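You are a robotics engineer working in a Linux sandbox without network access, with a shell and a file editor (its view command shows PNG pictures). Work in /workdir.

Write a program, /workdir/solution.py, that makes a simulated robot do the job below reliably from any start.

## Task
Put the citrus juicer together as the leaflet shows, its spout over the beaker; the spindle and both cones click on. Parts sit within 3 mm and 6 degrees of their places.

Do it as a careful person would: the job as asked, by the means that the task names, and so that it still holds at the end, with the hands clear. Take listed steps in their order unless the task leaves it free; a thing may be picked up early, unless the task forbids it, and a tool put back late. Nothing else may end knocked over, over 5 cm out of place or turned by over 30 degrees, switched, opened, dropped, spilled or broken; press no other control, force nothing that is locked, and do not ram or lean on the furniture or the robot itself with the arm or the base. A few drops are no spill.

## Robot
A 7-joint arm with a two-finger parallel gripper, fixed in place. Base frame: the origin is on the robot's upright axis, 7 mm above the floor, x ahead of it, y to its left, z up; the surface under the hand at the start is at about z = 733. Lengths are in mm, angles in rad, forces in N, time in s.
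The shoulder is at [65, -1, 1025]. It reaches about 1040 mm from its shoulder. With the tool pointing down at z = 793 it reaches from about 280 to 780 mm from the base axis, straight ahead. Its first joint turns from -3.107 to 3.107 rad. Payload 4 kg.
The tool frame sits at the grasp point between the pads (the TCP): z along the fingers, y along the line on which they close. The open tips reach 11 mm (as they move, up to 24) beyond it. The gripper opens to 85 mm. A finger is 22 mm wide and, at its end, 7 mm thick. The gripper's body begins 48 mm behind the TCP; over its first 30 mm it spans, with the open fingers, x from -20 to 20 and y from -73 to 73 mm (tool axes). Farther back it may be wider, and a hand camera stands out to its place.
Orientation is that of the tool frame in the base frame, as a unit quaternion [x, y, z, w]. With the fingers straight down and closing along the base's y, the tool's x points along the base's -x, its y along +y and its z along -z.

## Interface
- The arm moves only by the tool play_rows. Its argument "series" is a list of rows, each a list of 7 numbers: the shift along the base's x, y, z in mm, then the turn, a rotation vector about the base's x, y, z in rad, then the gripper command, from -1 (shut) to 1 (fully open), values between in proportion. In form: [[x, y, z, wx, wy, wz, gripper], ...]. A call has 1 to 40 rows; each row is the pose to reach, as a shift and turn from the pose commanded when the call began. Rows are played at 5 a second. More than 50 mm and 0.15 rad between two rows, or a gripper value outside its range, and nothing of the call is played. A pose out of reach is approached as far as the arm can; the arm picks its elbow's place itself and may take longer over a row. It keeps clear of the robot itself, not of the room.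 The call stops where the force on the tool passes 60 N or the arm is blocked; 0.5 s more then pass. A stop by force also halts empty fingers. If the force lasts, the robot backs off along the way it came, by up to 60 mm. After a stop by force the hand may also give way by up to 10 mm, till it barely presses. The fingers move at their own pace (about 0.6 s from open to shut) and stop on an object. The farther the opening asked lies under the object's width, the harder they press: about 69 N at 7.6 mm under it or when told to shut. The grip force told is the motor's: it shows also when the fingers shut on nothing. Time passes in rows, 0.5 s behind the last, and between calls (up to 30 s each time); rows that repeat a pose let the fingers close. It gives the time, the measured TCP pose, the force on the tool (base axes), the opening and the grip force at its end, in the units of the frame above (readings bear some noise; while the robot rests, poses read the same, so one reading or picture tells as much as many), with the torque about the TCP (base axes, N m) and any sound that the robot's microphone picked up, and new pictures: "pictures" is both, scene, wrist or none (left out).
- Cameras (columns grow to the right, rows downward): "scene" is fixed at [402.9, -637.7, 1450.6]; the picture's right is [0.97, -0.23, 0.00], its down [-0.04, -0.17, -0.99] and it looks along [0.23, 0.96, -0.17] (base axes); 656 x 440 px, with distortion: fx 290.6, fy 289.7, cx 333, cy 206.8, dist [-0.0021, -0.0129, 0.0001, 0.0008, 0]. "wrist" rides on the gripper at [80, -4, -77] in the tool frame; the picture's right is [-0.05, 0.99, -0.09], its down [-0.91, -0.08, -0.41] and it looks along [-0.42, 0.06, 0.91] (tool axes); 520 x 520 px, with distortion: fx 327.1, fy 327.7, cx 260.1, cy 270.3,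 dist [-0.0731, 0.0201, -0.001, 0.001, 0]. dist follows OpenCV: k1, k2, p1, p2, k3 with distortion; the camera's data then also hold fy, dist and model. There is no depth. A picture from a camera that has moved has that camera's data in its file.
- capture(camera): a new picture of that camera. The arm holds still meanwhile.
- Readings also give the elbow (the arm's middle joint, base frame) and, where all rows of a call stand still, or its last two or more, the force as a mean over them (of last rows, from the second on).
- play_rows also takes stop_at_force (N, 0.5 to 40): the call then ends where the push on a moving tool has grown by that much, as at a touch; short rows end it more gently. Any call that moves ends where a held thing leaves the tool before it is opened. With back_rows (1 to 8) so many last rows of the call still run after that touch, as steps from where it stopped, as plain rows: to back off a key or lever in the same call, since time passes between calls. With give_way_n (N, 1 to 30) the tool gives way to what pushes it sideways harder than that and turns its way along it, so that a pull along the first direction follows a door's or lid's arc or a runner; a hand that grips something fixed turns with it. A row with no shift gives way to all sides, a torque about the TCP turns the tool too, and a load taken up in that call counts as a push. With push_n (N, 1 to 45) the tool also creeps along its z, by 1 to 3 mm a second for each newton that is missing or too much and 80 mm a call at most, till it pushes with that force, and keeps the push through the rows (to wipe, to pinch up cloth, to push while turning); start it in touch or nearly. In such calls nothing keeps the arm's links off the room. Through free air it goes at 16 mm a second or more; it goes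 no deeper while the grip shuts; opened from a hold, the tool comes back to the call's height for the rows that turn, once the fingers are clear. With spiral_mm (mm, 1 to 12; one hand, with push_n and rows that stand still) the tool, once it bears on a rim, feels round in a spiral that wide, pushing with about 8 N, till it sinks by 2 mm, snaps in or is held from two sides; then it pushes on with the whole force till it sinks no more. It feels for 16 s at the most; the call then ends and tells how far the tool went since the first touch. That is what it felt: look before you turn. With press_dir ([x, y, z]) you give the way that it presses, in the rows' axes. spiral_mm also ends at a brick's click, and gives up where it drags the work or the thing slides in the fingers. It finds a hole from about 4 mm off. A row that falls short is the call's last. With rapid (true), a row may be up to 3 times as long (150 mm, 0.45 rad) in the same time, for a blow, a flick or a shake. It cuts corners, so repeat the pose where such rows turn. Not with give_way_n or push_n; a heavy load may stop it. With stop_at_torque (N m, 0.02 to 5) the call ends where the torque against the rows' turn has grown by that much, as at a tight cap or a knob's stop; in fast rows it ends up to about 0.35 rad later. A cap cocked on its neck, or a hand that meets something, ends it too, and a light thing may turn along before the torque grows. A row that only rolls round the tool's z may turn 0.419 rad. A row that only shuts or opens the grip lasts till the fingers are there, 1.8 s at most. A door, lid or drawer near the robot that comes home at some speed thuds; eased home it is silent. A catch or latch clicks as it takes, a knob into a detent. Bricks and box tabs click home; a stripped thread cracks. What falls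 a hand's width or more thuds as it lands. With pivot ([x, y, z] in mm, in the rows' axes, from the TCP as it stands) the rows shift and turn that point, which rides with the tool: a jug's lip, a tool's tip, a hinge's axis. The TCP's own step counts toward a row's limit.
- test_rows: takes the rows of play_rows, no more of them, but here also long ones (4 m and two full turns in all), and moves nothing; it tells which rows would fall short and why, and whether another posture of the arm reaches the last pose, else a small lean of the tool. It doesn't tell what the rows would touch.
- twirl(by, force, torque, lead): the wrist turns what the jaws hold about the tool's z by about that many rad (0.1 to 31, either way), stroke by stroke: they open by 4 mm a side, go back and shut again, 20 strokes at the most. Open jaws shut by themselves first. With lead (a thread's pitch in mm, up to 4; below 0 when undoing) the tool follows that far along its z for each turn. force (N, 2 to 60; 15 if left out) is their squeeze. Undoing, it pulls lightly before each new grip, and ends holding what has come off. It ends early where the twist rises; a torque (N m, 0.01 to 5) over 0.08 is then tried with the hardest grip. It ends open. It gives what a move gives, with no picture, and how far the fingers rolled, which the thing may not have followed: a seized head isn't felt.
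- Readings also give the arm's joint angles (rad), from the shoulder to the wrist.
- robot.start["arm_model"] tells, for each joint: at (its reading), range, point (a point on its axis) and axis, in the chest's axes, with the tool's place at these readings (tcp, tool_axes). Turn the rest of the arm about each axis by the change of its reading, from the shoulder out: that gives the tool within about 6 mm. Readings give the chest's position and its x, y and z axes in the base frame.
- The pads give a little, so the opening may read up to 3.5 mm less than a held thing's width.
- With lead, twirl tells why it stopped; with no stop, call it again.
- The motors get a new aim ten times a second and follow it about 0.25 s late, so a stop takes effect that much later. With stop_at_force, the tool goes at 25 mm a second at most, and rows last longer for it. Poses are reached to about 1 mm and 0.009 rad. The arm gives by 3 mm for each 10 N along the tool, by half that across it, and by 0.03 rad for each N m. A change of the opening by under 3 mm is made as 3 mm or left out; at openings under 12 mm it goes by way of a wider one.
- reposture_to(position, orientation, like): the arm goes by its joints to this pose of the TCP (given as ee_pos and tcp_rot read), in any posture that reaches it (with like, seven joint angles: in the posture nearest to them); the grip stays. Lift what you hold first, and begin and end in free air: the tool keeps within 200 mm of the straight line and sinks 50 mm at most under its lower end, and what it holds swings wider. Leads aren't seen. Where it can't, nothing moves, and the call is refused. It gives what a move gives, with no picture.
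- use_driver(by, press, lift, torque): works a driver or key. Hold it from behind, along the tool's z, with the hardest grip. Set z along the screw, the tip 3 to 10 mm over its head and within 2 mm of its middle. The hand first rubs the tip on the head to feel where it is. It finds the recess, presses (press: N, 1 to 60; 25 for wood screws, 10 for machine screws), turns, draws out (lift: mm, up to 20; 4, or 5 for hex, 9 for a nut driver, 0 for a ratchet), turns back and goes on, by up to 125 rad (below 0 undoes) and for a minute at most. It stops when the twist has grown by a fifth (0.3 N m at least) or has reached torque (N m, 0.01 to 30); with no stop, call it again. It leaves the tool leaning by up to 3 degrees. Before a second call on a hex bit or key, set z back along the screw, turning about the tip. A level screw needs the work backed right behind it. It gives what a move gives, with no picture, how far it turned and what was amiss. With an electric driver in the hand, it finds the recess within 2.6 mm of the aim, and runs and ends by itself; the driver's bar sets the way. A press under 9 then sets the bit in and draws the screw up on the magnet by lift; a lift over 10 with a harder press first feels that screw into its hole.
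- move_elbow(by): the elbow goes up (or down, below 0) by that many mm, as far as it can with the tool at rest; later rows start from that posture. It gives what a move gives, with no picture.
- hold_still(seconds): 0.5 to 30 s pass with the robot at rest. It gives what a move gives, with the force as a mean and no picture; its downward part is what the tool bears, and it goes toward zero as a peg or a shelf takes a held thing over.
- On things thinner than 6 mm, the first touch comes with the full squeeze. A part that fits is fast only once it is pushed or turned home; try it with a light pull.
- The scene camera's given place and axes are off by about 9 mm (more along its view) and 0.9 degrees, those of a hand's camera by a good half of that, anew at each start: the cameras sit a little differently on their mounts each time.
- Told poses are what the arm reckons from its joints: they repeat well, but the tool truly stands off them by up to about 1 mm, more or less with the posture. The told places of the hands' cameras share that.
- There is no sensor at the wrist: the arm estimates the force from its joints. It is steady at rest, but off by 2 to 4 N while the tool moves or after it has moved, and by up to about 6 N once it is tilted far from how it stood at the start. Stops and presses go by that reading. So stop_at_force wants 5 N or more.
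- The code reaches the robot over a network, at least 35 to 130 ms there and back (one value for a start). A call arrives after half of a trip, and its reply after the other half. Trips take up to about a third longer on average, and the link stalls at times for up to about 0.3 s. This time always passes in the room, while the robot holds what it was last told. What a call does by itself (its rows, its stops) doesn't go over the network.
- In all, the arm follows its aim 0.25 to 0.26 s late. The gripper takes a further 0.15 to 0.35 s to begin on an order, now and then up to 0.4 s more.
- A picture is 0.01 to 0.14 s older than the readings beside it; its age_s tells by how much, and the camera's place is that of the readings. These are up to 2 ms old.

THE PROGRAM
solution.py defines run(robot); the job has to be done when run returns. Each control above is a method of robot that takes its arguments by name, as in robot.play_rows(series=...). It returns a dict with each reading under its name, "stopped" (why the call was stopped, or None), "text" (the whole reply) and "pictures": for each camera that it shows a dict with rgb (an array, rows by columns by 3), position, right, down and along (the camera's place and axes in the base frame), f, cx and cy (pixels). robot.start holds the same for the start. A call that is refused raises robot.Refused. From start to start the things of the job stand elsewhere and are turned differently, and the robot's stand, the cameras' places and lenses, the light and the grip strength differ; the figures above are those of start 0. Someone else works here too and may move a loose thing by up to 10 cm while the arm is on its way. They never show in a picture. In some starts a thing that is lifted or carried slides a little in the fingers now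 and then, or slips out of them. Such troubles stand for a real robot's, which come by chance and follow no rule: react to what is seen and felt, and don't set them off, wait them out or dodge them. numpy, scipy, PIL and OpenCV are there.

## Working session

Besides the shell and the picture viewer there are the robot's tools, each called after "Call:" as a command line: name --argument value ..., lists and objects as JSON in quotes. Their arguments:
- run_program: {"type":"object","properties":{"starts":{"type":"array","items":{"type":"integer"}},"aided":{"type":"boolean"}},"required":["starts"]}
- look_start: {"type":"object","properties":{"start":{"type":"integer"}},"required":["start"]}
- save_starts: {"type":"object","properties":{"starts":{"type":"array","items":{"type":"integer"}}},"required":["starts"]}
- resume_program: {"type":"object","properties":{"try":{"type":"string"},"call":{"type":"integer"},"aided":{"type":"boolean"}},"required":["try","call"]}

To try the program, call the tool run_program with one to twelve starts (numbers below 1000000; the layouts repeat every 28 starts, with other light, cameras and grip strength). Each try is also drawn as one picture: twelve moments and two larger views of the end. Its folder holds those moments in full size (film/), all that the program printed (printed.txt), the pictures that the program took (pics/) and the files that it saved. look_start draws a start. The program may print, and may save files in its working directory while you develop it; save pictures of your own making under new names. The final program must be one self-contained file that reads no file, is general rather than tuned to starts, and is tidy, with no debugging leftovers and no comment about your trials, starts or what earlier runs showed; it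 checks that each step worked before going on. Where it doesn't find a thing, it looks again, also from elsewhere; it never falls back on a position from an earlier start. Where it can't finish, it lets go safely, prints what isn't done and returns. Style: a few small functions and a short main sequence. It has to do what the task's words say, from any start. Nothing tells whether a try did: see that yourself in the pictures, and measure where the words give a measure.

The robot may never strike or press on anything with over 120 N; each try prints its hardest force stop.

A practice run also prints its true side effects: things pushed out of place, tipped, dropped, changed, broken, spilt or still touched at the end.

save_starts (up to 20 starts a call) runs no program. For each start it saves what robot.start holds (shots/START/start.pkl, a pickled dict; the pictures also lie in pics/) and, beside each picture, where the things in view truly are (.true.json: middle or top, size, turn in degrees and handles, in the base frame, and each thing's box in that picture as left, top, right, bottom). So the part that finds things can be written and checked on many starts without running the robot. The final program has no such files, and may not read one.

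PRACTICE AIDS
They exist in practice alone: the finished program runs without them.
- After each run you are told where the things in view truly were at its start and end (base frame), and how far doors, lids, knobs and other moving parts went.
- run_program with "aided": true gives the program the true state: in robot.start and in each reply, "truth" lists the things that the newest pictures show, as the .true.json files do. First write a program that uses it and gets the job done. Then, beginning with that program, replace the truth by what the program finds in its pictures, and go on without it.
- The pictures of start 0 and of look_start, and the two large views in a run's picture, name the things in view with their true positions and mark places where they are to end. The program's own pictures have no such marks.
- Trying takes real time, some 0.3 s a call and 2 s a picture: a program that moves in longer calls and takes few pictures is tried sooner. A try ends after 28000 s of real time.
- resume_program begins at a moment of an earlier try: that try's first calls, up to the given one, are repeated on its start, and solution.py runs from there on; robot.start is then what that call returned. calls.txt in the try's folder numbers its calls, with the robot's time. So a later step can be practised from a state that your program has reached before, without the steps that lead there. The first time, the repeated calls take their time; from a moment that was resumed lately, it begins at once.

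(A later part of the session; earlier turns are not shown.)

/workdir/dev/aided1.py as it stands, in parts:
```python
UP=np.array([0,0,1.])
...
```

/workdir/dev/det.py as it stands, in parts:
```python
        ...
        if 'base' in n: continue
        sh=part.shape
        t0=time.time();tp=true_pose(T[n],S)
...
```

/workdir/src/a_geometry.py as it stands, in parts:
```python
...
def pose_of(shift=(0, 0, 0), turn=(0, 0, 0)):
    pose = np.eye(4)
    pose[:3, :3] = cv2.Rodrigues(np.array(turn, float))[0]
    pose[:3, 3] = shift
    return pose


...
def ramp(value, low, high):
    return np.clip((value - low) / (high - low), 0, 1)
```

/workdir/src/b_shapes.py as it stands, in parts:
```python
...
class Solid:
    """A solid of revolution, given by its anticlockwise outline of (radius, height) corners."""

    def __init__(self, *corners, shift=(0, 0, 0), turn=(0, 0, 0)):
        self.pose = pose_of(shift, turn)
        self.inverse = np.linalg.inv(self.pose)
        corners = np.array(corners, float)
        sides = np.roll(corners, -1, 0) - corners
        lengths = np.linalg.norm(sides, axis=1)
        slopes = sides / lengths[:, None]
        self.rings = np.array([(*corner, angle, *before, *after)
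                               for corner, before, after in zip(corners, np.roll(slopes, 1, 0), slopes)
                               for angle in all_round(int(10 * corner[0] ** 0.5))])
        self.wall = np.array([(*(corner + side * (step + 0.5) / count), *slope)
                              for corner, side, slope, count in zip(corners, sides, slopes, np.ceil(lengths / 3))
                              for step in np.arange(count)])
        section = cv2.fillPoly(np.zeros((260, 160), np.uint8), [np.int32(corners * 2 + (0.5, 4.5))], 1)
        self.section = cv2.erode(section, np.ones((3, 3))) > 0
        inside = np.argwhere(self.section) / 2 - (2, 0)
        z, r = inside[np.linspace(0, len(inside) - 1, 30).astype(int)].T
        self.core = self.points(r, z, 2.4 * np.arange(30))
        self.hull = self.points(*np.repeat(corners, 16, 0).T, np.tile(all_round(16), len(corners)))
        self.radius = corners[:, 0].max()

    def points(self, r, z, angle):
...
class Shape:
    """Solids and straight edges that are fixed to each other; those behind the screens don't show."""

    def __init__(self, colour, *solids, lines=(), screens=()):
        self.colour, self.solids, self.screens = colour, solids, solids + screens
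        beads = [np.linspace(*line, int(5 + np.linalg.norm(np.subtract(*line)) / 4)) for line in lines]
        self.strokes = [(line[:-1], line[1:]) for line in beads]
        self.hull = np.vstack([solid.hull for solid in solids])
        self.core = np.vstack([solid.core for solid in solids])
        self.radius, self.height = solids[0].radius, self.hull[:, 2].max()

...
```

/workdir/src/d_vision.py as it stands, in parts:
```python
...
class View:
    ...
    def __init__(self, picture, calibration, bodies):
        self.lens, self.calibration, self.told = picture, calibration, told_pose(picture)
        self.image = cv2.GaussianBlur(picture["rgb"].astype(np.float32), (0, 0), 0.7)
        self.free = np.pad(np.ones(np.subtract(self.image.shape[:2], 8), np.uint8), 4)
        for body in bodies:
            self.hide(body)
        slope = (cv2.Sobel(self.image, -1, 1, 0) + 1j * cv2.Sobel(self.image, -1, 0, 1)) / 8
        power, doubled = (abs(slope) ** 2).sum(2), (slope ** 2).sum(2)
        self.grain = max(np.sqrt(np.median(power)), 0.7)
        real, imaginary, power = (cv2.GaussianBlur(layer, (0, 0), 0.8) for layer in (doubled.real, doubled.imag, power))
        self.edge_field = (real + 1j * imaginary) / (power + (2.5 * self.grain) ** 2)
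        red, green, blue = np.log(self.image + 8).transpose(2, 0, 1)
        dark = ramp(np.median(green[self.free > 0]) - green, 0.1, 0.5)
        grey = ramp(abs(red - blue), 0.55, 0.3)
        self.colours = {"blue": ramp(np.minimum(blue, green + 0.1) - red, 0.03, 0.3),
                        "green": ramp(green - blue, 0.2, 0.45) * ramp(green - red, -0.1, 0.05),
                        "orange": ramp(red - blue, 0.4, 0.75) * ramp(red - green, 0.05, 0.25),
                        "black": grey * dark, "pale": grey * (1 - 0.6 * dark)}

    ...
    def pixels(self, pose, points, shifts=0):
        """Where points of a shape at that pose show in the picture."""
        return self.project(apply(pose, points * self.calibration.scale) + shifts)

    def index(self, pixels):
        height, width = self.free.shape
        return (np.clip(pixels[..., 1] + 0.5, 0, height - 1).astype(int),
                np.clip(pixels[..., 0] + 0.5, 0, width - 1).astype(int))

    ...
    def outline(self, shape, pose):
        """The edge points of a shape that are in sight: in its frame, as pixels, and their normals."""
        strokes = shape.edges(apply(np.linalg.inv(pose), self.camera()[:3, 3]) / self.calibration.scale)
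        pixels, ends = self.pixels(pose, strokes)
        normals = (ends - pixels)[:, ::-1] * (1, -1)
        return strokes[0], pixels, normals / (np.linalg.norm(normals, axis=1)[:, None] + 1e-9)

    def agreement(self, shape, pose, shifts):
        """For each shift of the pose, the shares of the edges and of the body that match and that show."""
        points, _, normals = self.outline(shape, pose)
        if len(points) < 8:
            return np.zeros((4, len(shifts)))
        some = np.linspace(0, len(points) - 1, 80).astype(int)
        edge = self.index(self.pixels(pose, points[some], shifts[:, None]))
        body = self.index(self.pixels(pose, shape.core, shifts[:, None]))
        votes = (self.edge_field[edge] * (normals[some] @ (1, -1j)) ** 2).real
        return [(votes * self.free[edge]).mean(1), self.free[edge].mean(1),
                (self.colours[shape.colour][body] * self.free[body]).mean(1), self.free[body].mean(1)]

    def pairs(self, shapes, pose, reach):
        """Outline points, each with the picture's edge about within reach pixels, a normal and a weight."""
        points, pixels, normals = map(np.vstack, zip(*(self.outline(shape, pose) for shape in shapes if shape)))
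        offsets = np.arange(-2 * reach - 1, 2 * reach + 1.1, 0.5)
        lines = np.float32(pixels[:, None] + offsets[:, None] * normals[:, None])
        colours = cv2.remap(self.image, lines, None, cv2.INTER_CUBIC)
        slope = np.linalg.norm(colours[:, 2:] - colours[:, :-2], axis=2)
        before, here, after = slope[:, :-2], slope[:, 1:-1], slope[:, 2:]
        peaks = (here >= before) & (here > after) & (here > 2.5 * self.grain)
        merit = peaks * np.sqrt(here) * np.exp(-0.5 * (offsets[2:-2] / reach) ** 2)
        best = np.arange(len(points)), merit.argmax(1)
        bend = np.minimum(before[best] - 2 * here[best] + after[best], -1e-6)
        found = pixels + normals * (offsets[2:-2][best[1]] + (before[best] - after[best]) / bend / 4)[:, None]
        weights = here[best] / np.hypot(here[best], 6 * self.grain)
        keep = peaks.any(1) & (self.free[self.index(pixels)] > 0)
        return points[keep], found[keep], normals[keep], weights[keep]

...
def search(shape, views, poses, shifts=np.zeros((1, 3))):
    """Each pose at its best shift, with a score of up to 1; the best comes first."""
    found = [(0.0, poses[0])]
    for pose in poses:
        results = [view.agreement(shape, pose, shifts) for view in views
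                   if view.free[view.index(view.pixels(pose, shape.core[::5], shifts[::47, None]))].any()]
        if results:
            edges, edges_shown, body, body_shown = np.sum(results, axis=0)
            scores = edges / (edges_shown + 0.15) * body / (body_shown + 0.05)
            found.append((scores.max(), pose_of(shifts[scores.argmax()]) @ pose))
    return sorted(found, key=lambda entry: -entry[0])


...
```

View /workdir/dev/m.png

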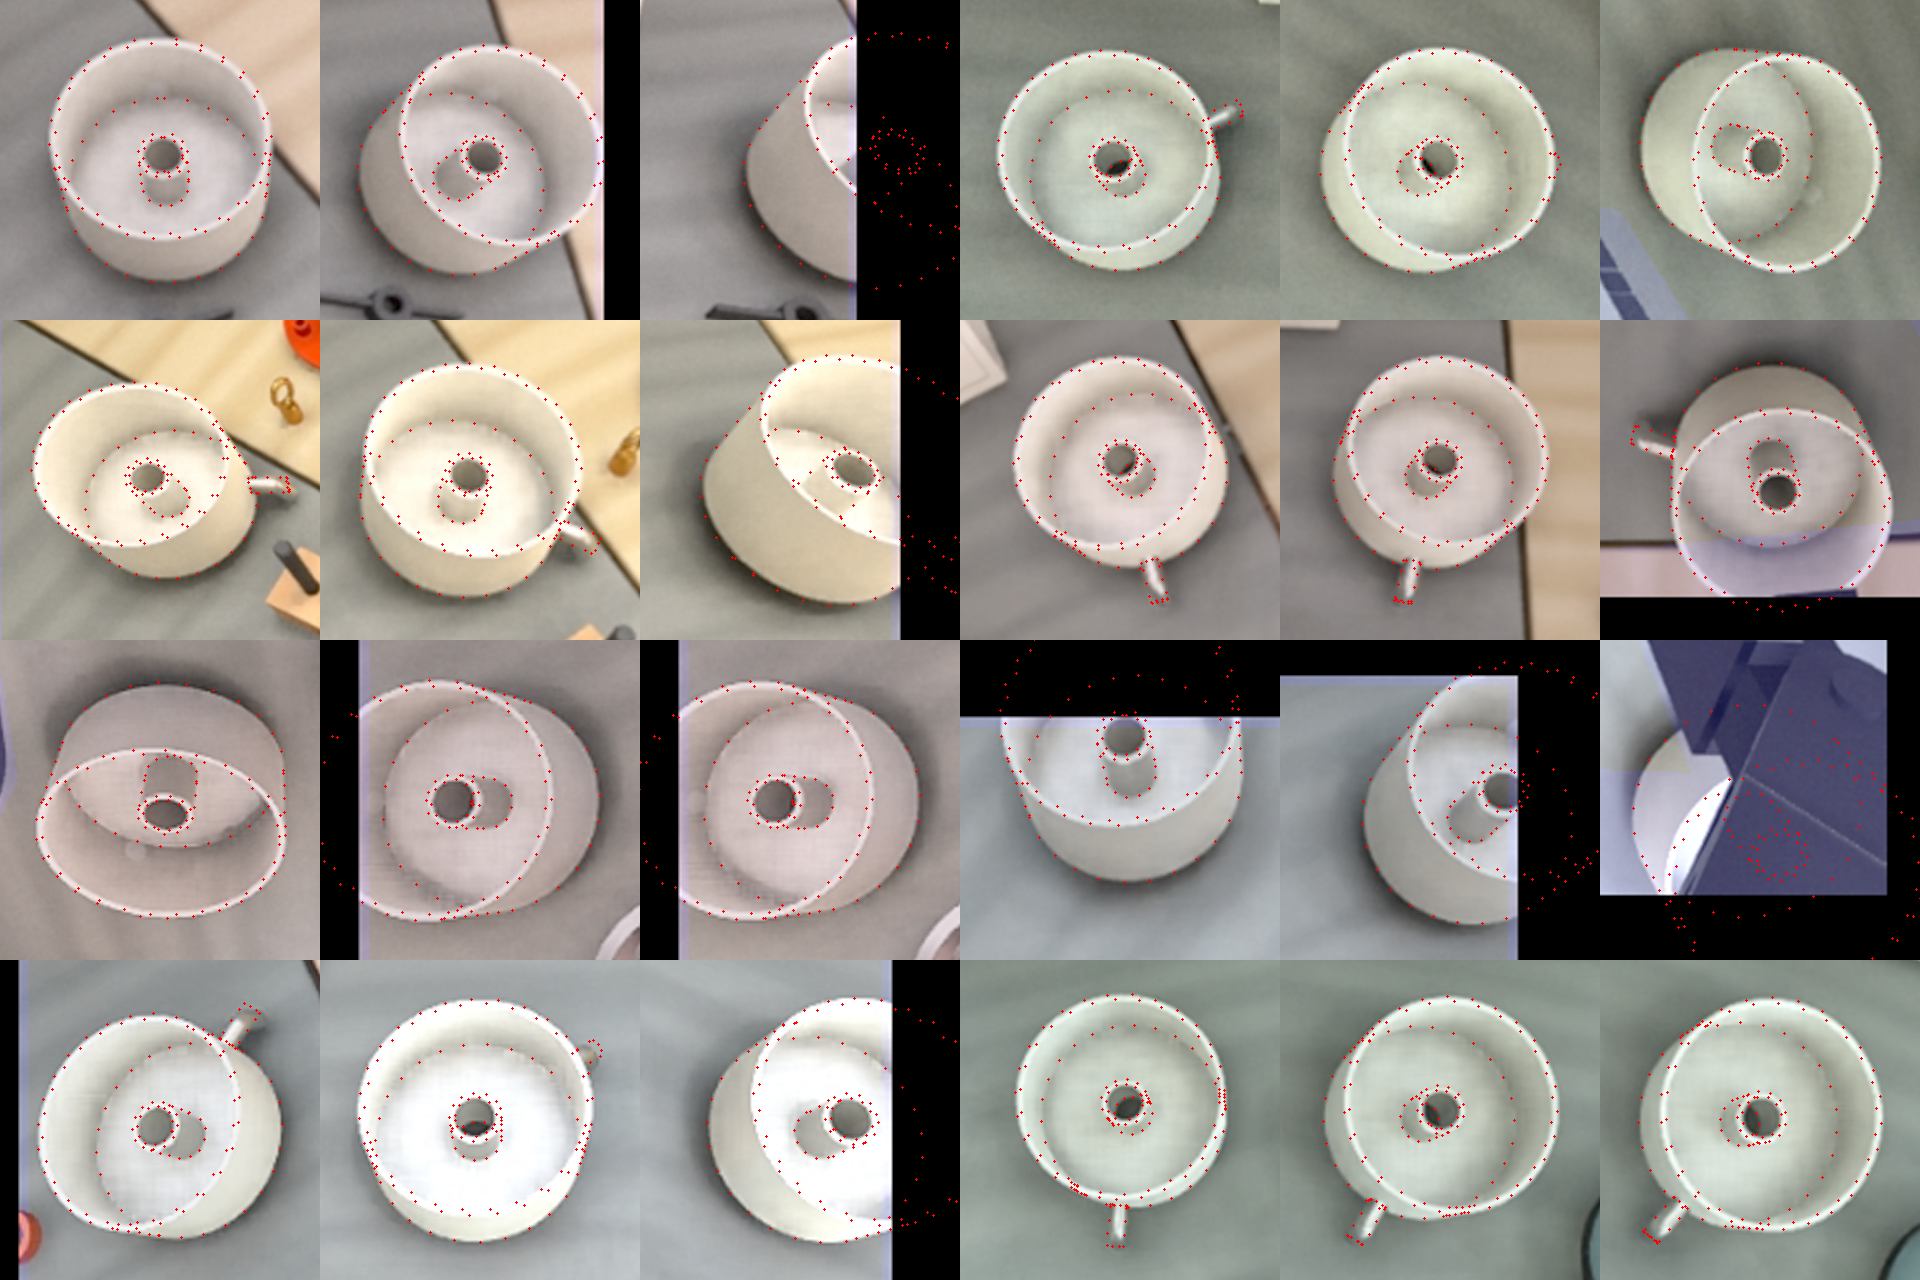

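View /workdir/dev/m2.png

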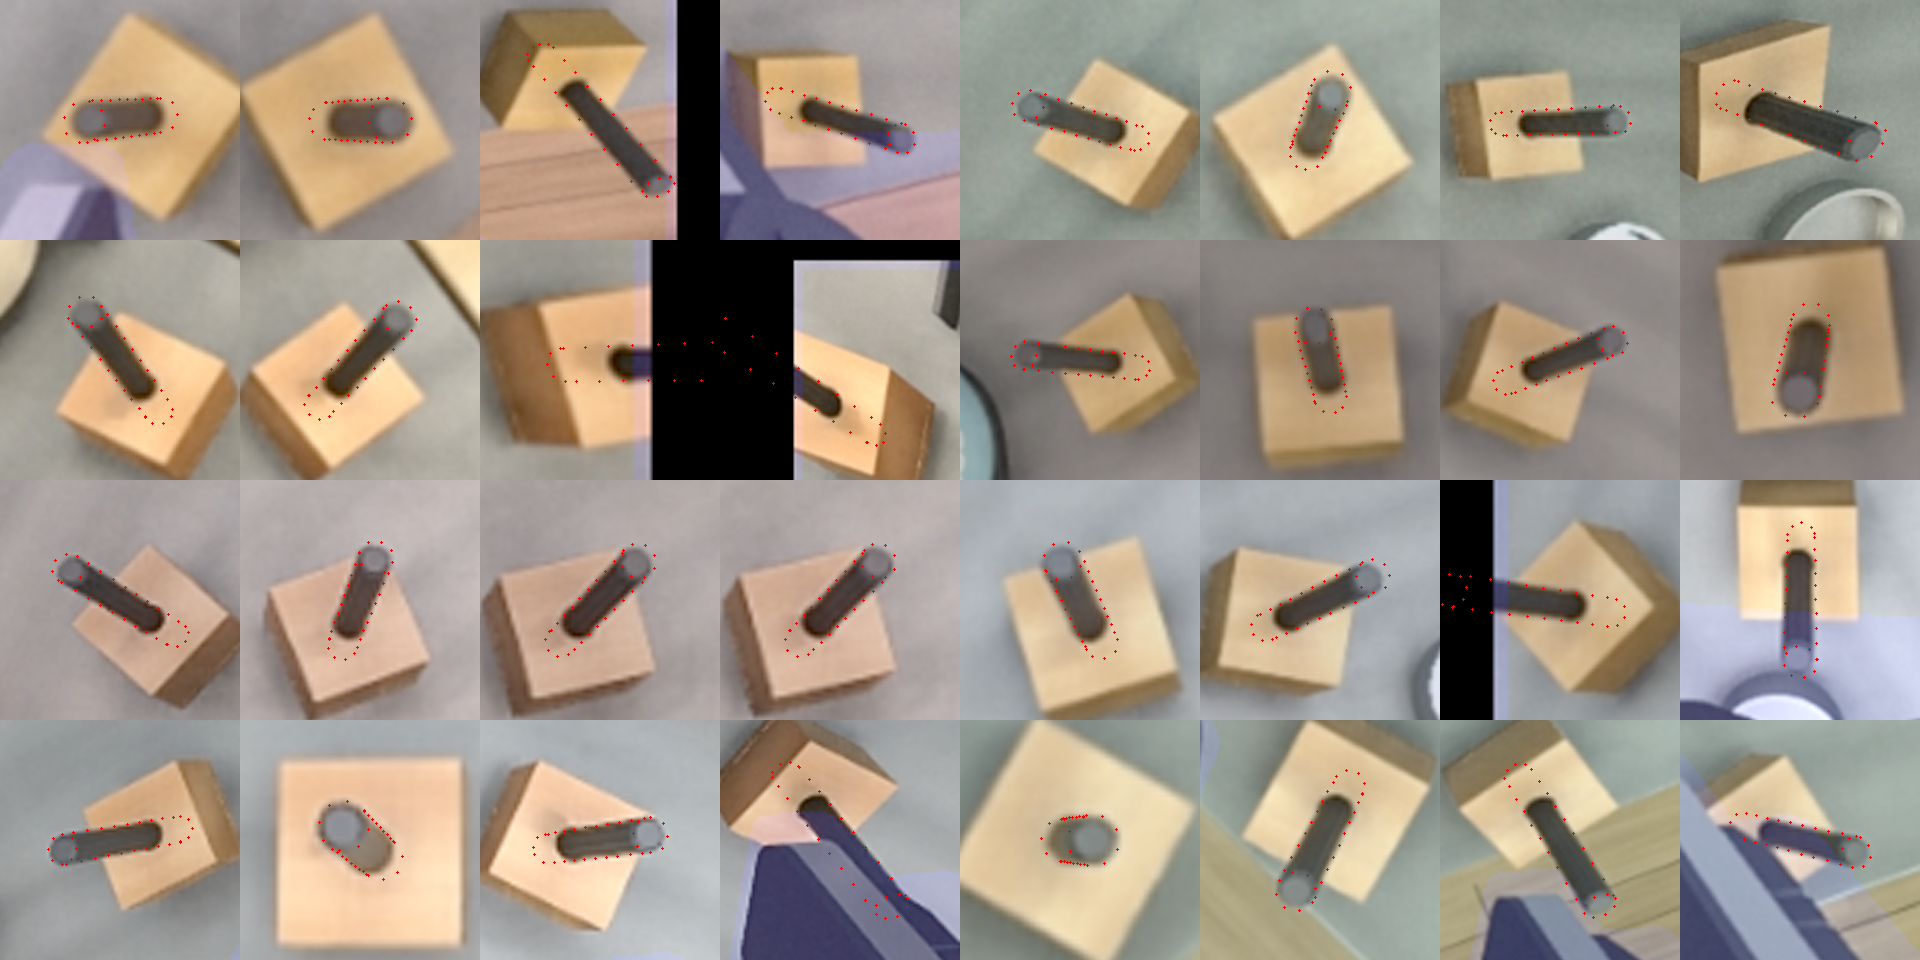

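```bash
cd /workdir && python - <<'E'
import re
s=open('src/b_shapes.py').read()
s=s.replace('def __init__(self, *corners, shift=(0, 0, 0), turn=(0, 0, 0)):\n        self.pose = pose_of(shift, turn)','def __init__(self, colour, *corners, shift=(0, 0, 0), turn=(0, 0, 0)):\n        self.colour, self.pose, self.radius = colour, pose_of(shift, turn), max(corners)[0]')
s=s.replace("        self.radius = corners[:, 0].max()\n","")
s=s.replace("        self.wall = np.array([(*(corner + side * (step","        counts = np.ceil(2 * lengths / self.radius ** 0.5)\n        self.wall = np.array([(*(corner + side * (step").replace("np.ceil(lengths / 3))","counts)")
s=s.replace("def __init__(self, colour, *solids, lines=(), screens=()):\n        self.colour, self.solids, self.screens = colour, solids, solids + screens","def __init__(self, *solids, lines=(), screens=()):\n        self.solids, self.screens = solids, solids + screens")
s=s.replace("        self.core = np.vstack([solid.core for solid in solids])\n","")
open('src/b_shapes.py','w').write(s)
s=open('src/d_vision.py').read()
a=s.index('    def agreement');b=s.index('    def pairs')
s=s[:a]+'''    def agreement(self, shape, pose, shifts):
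        """For the edges and for each solid's colour, at each shift of the pose: the points that match and that show."""
        points, _, normals = self.outline(shape, pose)
        some = slice(0, None, len(points) // 70 + 1)
        where = self.index(self.pixels(pose, points[some], shifts[:, None]))
        votes = [((self.edge_field[where] * (normals[some] @ (1, -1j)) ** 2).real, self.free[where])]
        for solid in shape.screens:
            where = self.index(self.pixels(pose, solid.core, shifts[:, None]))
            votes.append((self.colours[solid.colour][where], self.free[where] * 4))
        return [((match * shown).sum(1), shown.sum(1)) for match, shown in votes]

'''+s[b:]
s=s.replace("shape.core[::5]","shape.hull[::23]")
s=s.replace('''            edges, edges_shown, body, body_shown = np.sum(results, axis=0)
            scores = edges / (edges_shown + 0.15) * body / (body_shown + 0.05)
''','''            edges, *colours = (matched / (shown + 15) for matched, shown in np.sum(results, axis=0))
            scores = edges * np.prod(colours, axis=0) ** (1 / len(colours))
''')
s=s.replace('''        dark = ramp(np.median(green[self.free > 0]) - green, 0.1, 0.5)
        grey = ramp(abs(red - blue), 0.55, 0.3)
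''','''        light = np.log(self.image.max(2) + 8)
        light -= np.median(light[self.free > 0])
''').replace('''"black": grey * dark, "pale": grey * (1 - 0.6 * dark)}''','''"wood": ramp(red - blue, 0.15, 0.35) * ramp(light, 0, 0.3),
                        "pale": ramp(abs(red - blue), 0.55, 0.3) * ramp(light, -0.8, -0.1),
                        "black": ramp(light, -0.1, -0.5)}''').replace("0.03, 0.3)","0.02, 0.22)")
open('src/d_vision.py','w').write(s)
E
cat > src/c_parts.py <<'E'
@dataclass(eq=False)
class Part:
    """A part at the nominal size. Its frame is in the middle of its foot."""
    name: str
    shape: Shape
    seat: tuple = (0, 0, 0)     # where it belongs, in the frame of the base
    guide: "Part" = None        # the part that it is lined up with
    width: float = 0            # between the fingers
    grip: float = 0             # height of the fingertips
    offset: float = 0           # of the grip from the axis
    squeeze: float = 85         # how far under the width the fingers are asked to go
    clicks: bool = False
    pointer: Shape = None       # what stands out from the round shape along x


HOUSING = Solid("blue", (0, 0), (59, 0), (60, 82), (55.7, 98), (55.7, 106), (51.5, 106), (51.5, 98),
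                (11, 98), (11, 116), (7, 116), (7, 98), (0, 98))
TRAY = Solid("black", (0, 0), (37, 0), (37, 6), (34.5, 6), (34.5, 11.5), (31.5, 11.5), (31.5, 6), (0, 6), shift=98 * X)
TRAY_SIDES = [((14, 58 * y, 6), (106, 36 * y, 6)) for y in (1, -1)]
NOTCH_SIDES = [((51.5, 7.1 * y, 106), (55.5, 7.7 * y, 106)) for y in (1, -1)]
PAN = Solid("pale", (0, 0), (30, 0), (30, 16), (27.3, 16), (27, 4), (0, 4))
CUP = Solid("green", (0, 0), (23.8, 0), (27, 66), (25, 66), (22, 4), (0, 4))
SEAL = Solid("orange", (12, 0), (18, 0), (18, 10), (12, 10))
BLOCK = Solid("wood", (14, 20), (22, 20), (22, 24), (14, 24))
BASIN = Solid("pale", (12, 10), (46, 10), (46, 0), (50, 0), (50, 10), (64, 10), (64, 58), (61, 58), (61, 14),
              (14.7, 14), (14.7, 42), (11.7, 42))
SPOUT = Solid("pale", (0, 0), (5.5, 0), (5.5, 27), (4, 31), (0, 33), shift=(61.5, 0, 20), turn=1.72 * Y)
SIEVE = Solid("pale", (15.6, 0), (59.5, 0), (60, 23), (66, 23), (66, 26), (57.3, 26), (56.7, 3), (15.6, 3))
HUB = Solid("black", (7, 0), (13, 0), (13, 14), (7, 14))
BLADES = [Solid("black", (0, 12), (3, 12), (3, 50), (0, 50), shift=7 * UP, turn=x * np.pi / 2 * Y) for x in (1, -1)]
SMALL_DOME = Solid("green", (0, 0), (20.8, 0), (20.8, 9.5), (17.7, 19.5), (12, 30.5), (6.4, 38), (2, 42), (0, 42))
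LARGE_DOME = Solid("orange", (0, 0), (28.8, 0), (28.8, 12.6), (23, 30), (17, 41), (8, 51.6), (2.5, 56), (0, 56))
BRIM = Solid("pale", (55.5, 6), (64, 6), (64, 9), (55.5, 9))
KNOB = Solid("pale", (0, 68), (11.5, 68), (11.5, 85), (0, 85))


def stem(above):
    return Solid("black", (0, above), (6, above), (6, 82), (0, 82))


BASE = Part("juicer base", Shape(HOUSING), pointer=Shape(TRAY, lines=TRAY_SIDES + NOTCH_SIDES, screens=(HOUSING,)))
DISH = Part("drip dish", Shape(PAN), (98, 0, 6.5), BASE, width=60, grip=7)
BEAKER = Part("juice beaker", Shape(CUP), (98, 0, 10.5), DISH, width=54, grip=42, squeeze=6)
RING = Part("seal ring", Shape(SEAL), (0, 0, 98), BASE, width=36, grip=2.5, squeeze=5)
SPINDLE = Part("drive spindle", Shape(stem(0)), (0, 0, 98), BASE, width=12, grip=52, clicks=True)
BOWL = Part("juice bowl", Shape(BASIN), (0, 0, 98), BASE, width=29.5, grip=20, pointer=Shape(SPOUT, screens=(BASIN,)))
STRAINER = Part("pulp strainer", Shape(SIEVE), (0, 0, 133), BOWL, width=10, grip=8, offset=61.3)
PADDLE = Part("pulp paddle", Shape(HUB), (0, 0, 140), STRAINER, width=26, grip=3, pointer=Shape(*BLADES, screens=(HUB,)))
LIME_CONE = Part("lime cone", Shape(SMALL_DOME), (0, 0, 155), STRAINER, width=42, grip=3, clicks=True)
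ORANGE_CONE = Part("orange cone", Shape(LARGE_DOME), (0, 0, 155), STRAINER, width=58, grip=3, clicks=True)
COVER = Part("dust cover", Shape(BRIM, KNOB), (0, 0, 153), STRAINER, width=24, grip=72)
LEAFLET_ORDER = [DISH, BEAKER, RING, SPINDLE, BOWL, STRAINER, PADDLE, LIME_CONE, ORANGE_CONE, COVER]
SPINDLE_IN_BLOCK = Shape(stem(24), screens=(BLOCK,))


E
cd dev; sed -i "s/        sh=part.shape/        sh=SPINDLE_IN_BLOCK if part is SPINDLE else part.shape\n        if part not in(SPINDLE,BOWL,PADDLE,COVER):continue/" det.py;export OMP_NUM_THREADS=1; python det.py 100 101 102 103 > /tmp/a.txt & python det.py 104 105 106 107 > /tmp/b.txt; wait; cat /tmp/a.txt /tmp/b.txt | sed 's/np.float64//g' | sort -s -k1,1
```

```text
 spindle  0.67 1.9  | 0.10 ?        0.10 ice bowl 0.10 ?        4
 spindle  0.72 0.3  | 0.15 ?        0.11 ?        0.15 ?        5
 spindle  0.67 1.5  | 0.13 ?        0.12 ?        0.13 ?        5
 spindle  0.65 1.1  | 0.11 ?        0.11 ?        0.11 ?        4
 spindle  0.63 0.9  | 0.12 ?        0.09 ?        0.12 ?        5
 spindle  0.70 0.6  | 0.08 ?        0.08 ?        0.08 ?        3
 spindle  0.65 0.8  | 0.08 ?        0.08 ?        0.08 ?        3
 spindle  0.66 1.7  | 0.10  spindle 0.07 ?        0.07 ?        4
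100 [((0.53), 5), ((0.5), 14), ((0.42), 11)] 0.17 6
100 9 [-0.8 -0.3 -0.9] -0.1 1.0071 [ 0.8  5.2 -7.6] 11.5
101 [((0.53), 8), ((0.52), 4), ((0.48), 8)] 0.25 6
101 8 [-1.  -0.4 -0.8] -0.3 1.0007 [-3.6 -3.4  0.7] 11.3
102 [((0.39), 9), ((0.38), 14), ((0.33), 3)] 0.04 6
102 9 [ 0.6 -0.  -1. ] -0.4 1.0031 [-2.4 -1.1 -2.7] 11.8
103 [((0.54), 3), ((0.53), 12), ((0.33), 27)] 0.04 6
103 7 [ 0.8  0.1 -1.1] -0.2 1.0009 [ 0.7 -0.7  5.8] 10.4
104 [((0.45), 3), ((0.44), 5), ((0.44), 9)] 0.08 6
104 9 [ 0.7 -0.5 -1. ] 0.4 1.0044 [-1.9 -8.4  3.7] 12.1
105 [((0.57), 2), ((0.53), 11), ((0.44), 10)] 0.24 5
105 6 [-0.1 -0.5 -0.3] 0.2 1.0005 [-1.4 -2.1 -4.1] 9.3
106 [((0.56), 17), ((0.46), 24), ((0.34), 23)] 0.23 6
106 7 [ 0.   0.2 -0.1] 0.4 1.0013 [-1.   2.9  3.6] 10.2
107 [((0.59), 4), ((0.53), 4), ((0.36), 9)] 0.11 6
107 8 [ 0.4  0.  -0.5] -0.4 1.0023 [-0.4  1.1  4.8] 10.5
ice bowl  0.76 1.8 -1.0 | 0.38 cer base 0.36 strainer 0.17 ?        6
ice bowl  0.76 1.5 0.5 | 0.29 strainer 0.24 cer base 0.15 ?        7
ice bowl  0.70 0.9 1.5 | 0.37 strainer 0.27 cer base 0.17 ?        7
ice bowl  0.76 0.3 1.0 | 0.36 cer base 0.25 strainer 0.18 ?        6
ice bowl  0.77 1.4 0.0 | 0.38 cer base 0.29 strainer 0.24 ?        7
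ice bowl  0.58 1.2 30.0 | 0.31 strainer 0.19 ice bowl 0.18 ?        5
ice bowl  0.75 0.5 0.5 | 0.26 cer base 0.22 strainer 0.18 ?        5
ice bowl  0.79 1.4 -0.5 | 0.34 strainer 0.29 cer base 0.17 ?        7
p paddle  0.51 1.7 0.0 | 0.27 eal ring 0.21 ?        0.21 ?        6
p paddle  0.47 1.3 -1.0 | 0.23 eal ring 0.23 ?        0.23 ?        6
p paddle  0.44 1.0 179.0 | 0.21 eal ring 0.18 ?        0.18 ?        6
p paddle  0.52 1.1 179.5 | 0.22 eal ring 0.16 e beaker 0.10 ?        6
p paddle  0.63 0.8 180.0 | 0.32 ?        0.25 ?        0.32 ?        7
p paddle  0.57 0.3 179.5 | 0.18 e beaker 0.17 ront ear 0.17 ront ear 5
p paddle  0.43 1.0 0.0 | 0.27 eal ring 0.19 ?        0.19 ?        5
p paddle  0.38 0.4 -179.0 | 0.34 eal ring 0.33 eal ring 0.13 ?        6
st cover  0.45 1.4  | 0.42 strainer 0.42 ice bowl 0.23 ?        5
st cover  0.46 1.3  | 0.43 ice bowl 0.42 ice bowl 0.24 ?        7
st cover  0.49 1.9  | 0.40 ice bowl 0.40 ice bowl 0.22 ?        6
st cover  0.52 1.4  | 0.47 ice bowl 0.34 ice bowl 0.23 ?        5
st cover  0.48 2.5  | 0.47 ice bowl 0.42 strainer 0.33 ?        6
st cover  0.52 2.1  | 0.39 strainer 0.34 strainer 0.22  leaflet 5
st cover  0.49 2.4  | 0.47 ice bowl 0.36 strainer 0.24 ?        5
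st cover  0.62 1.6  | 0.46 ice bowl 0.45 strainer 0.24 ?        5
```

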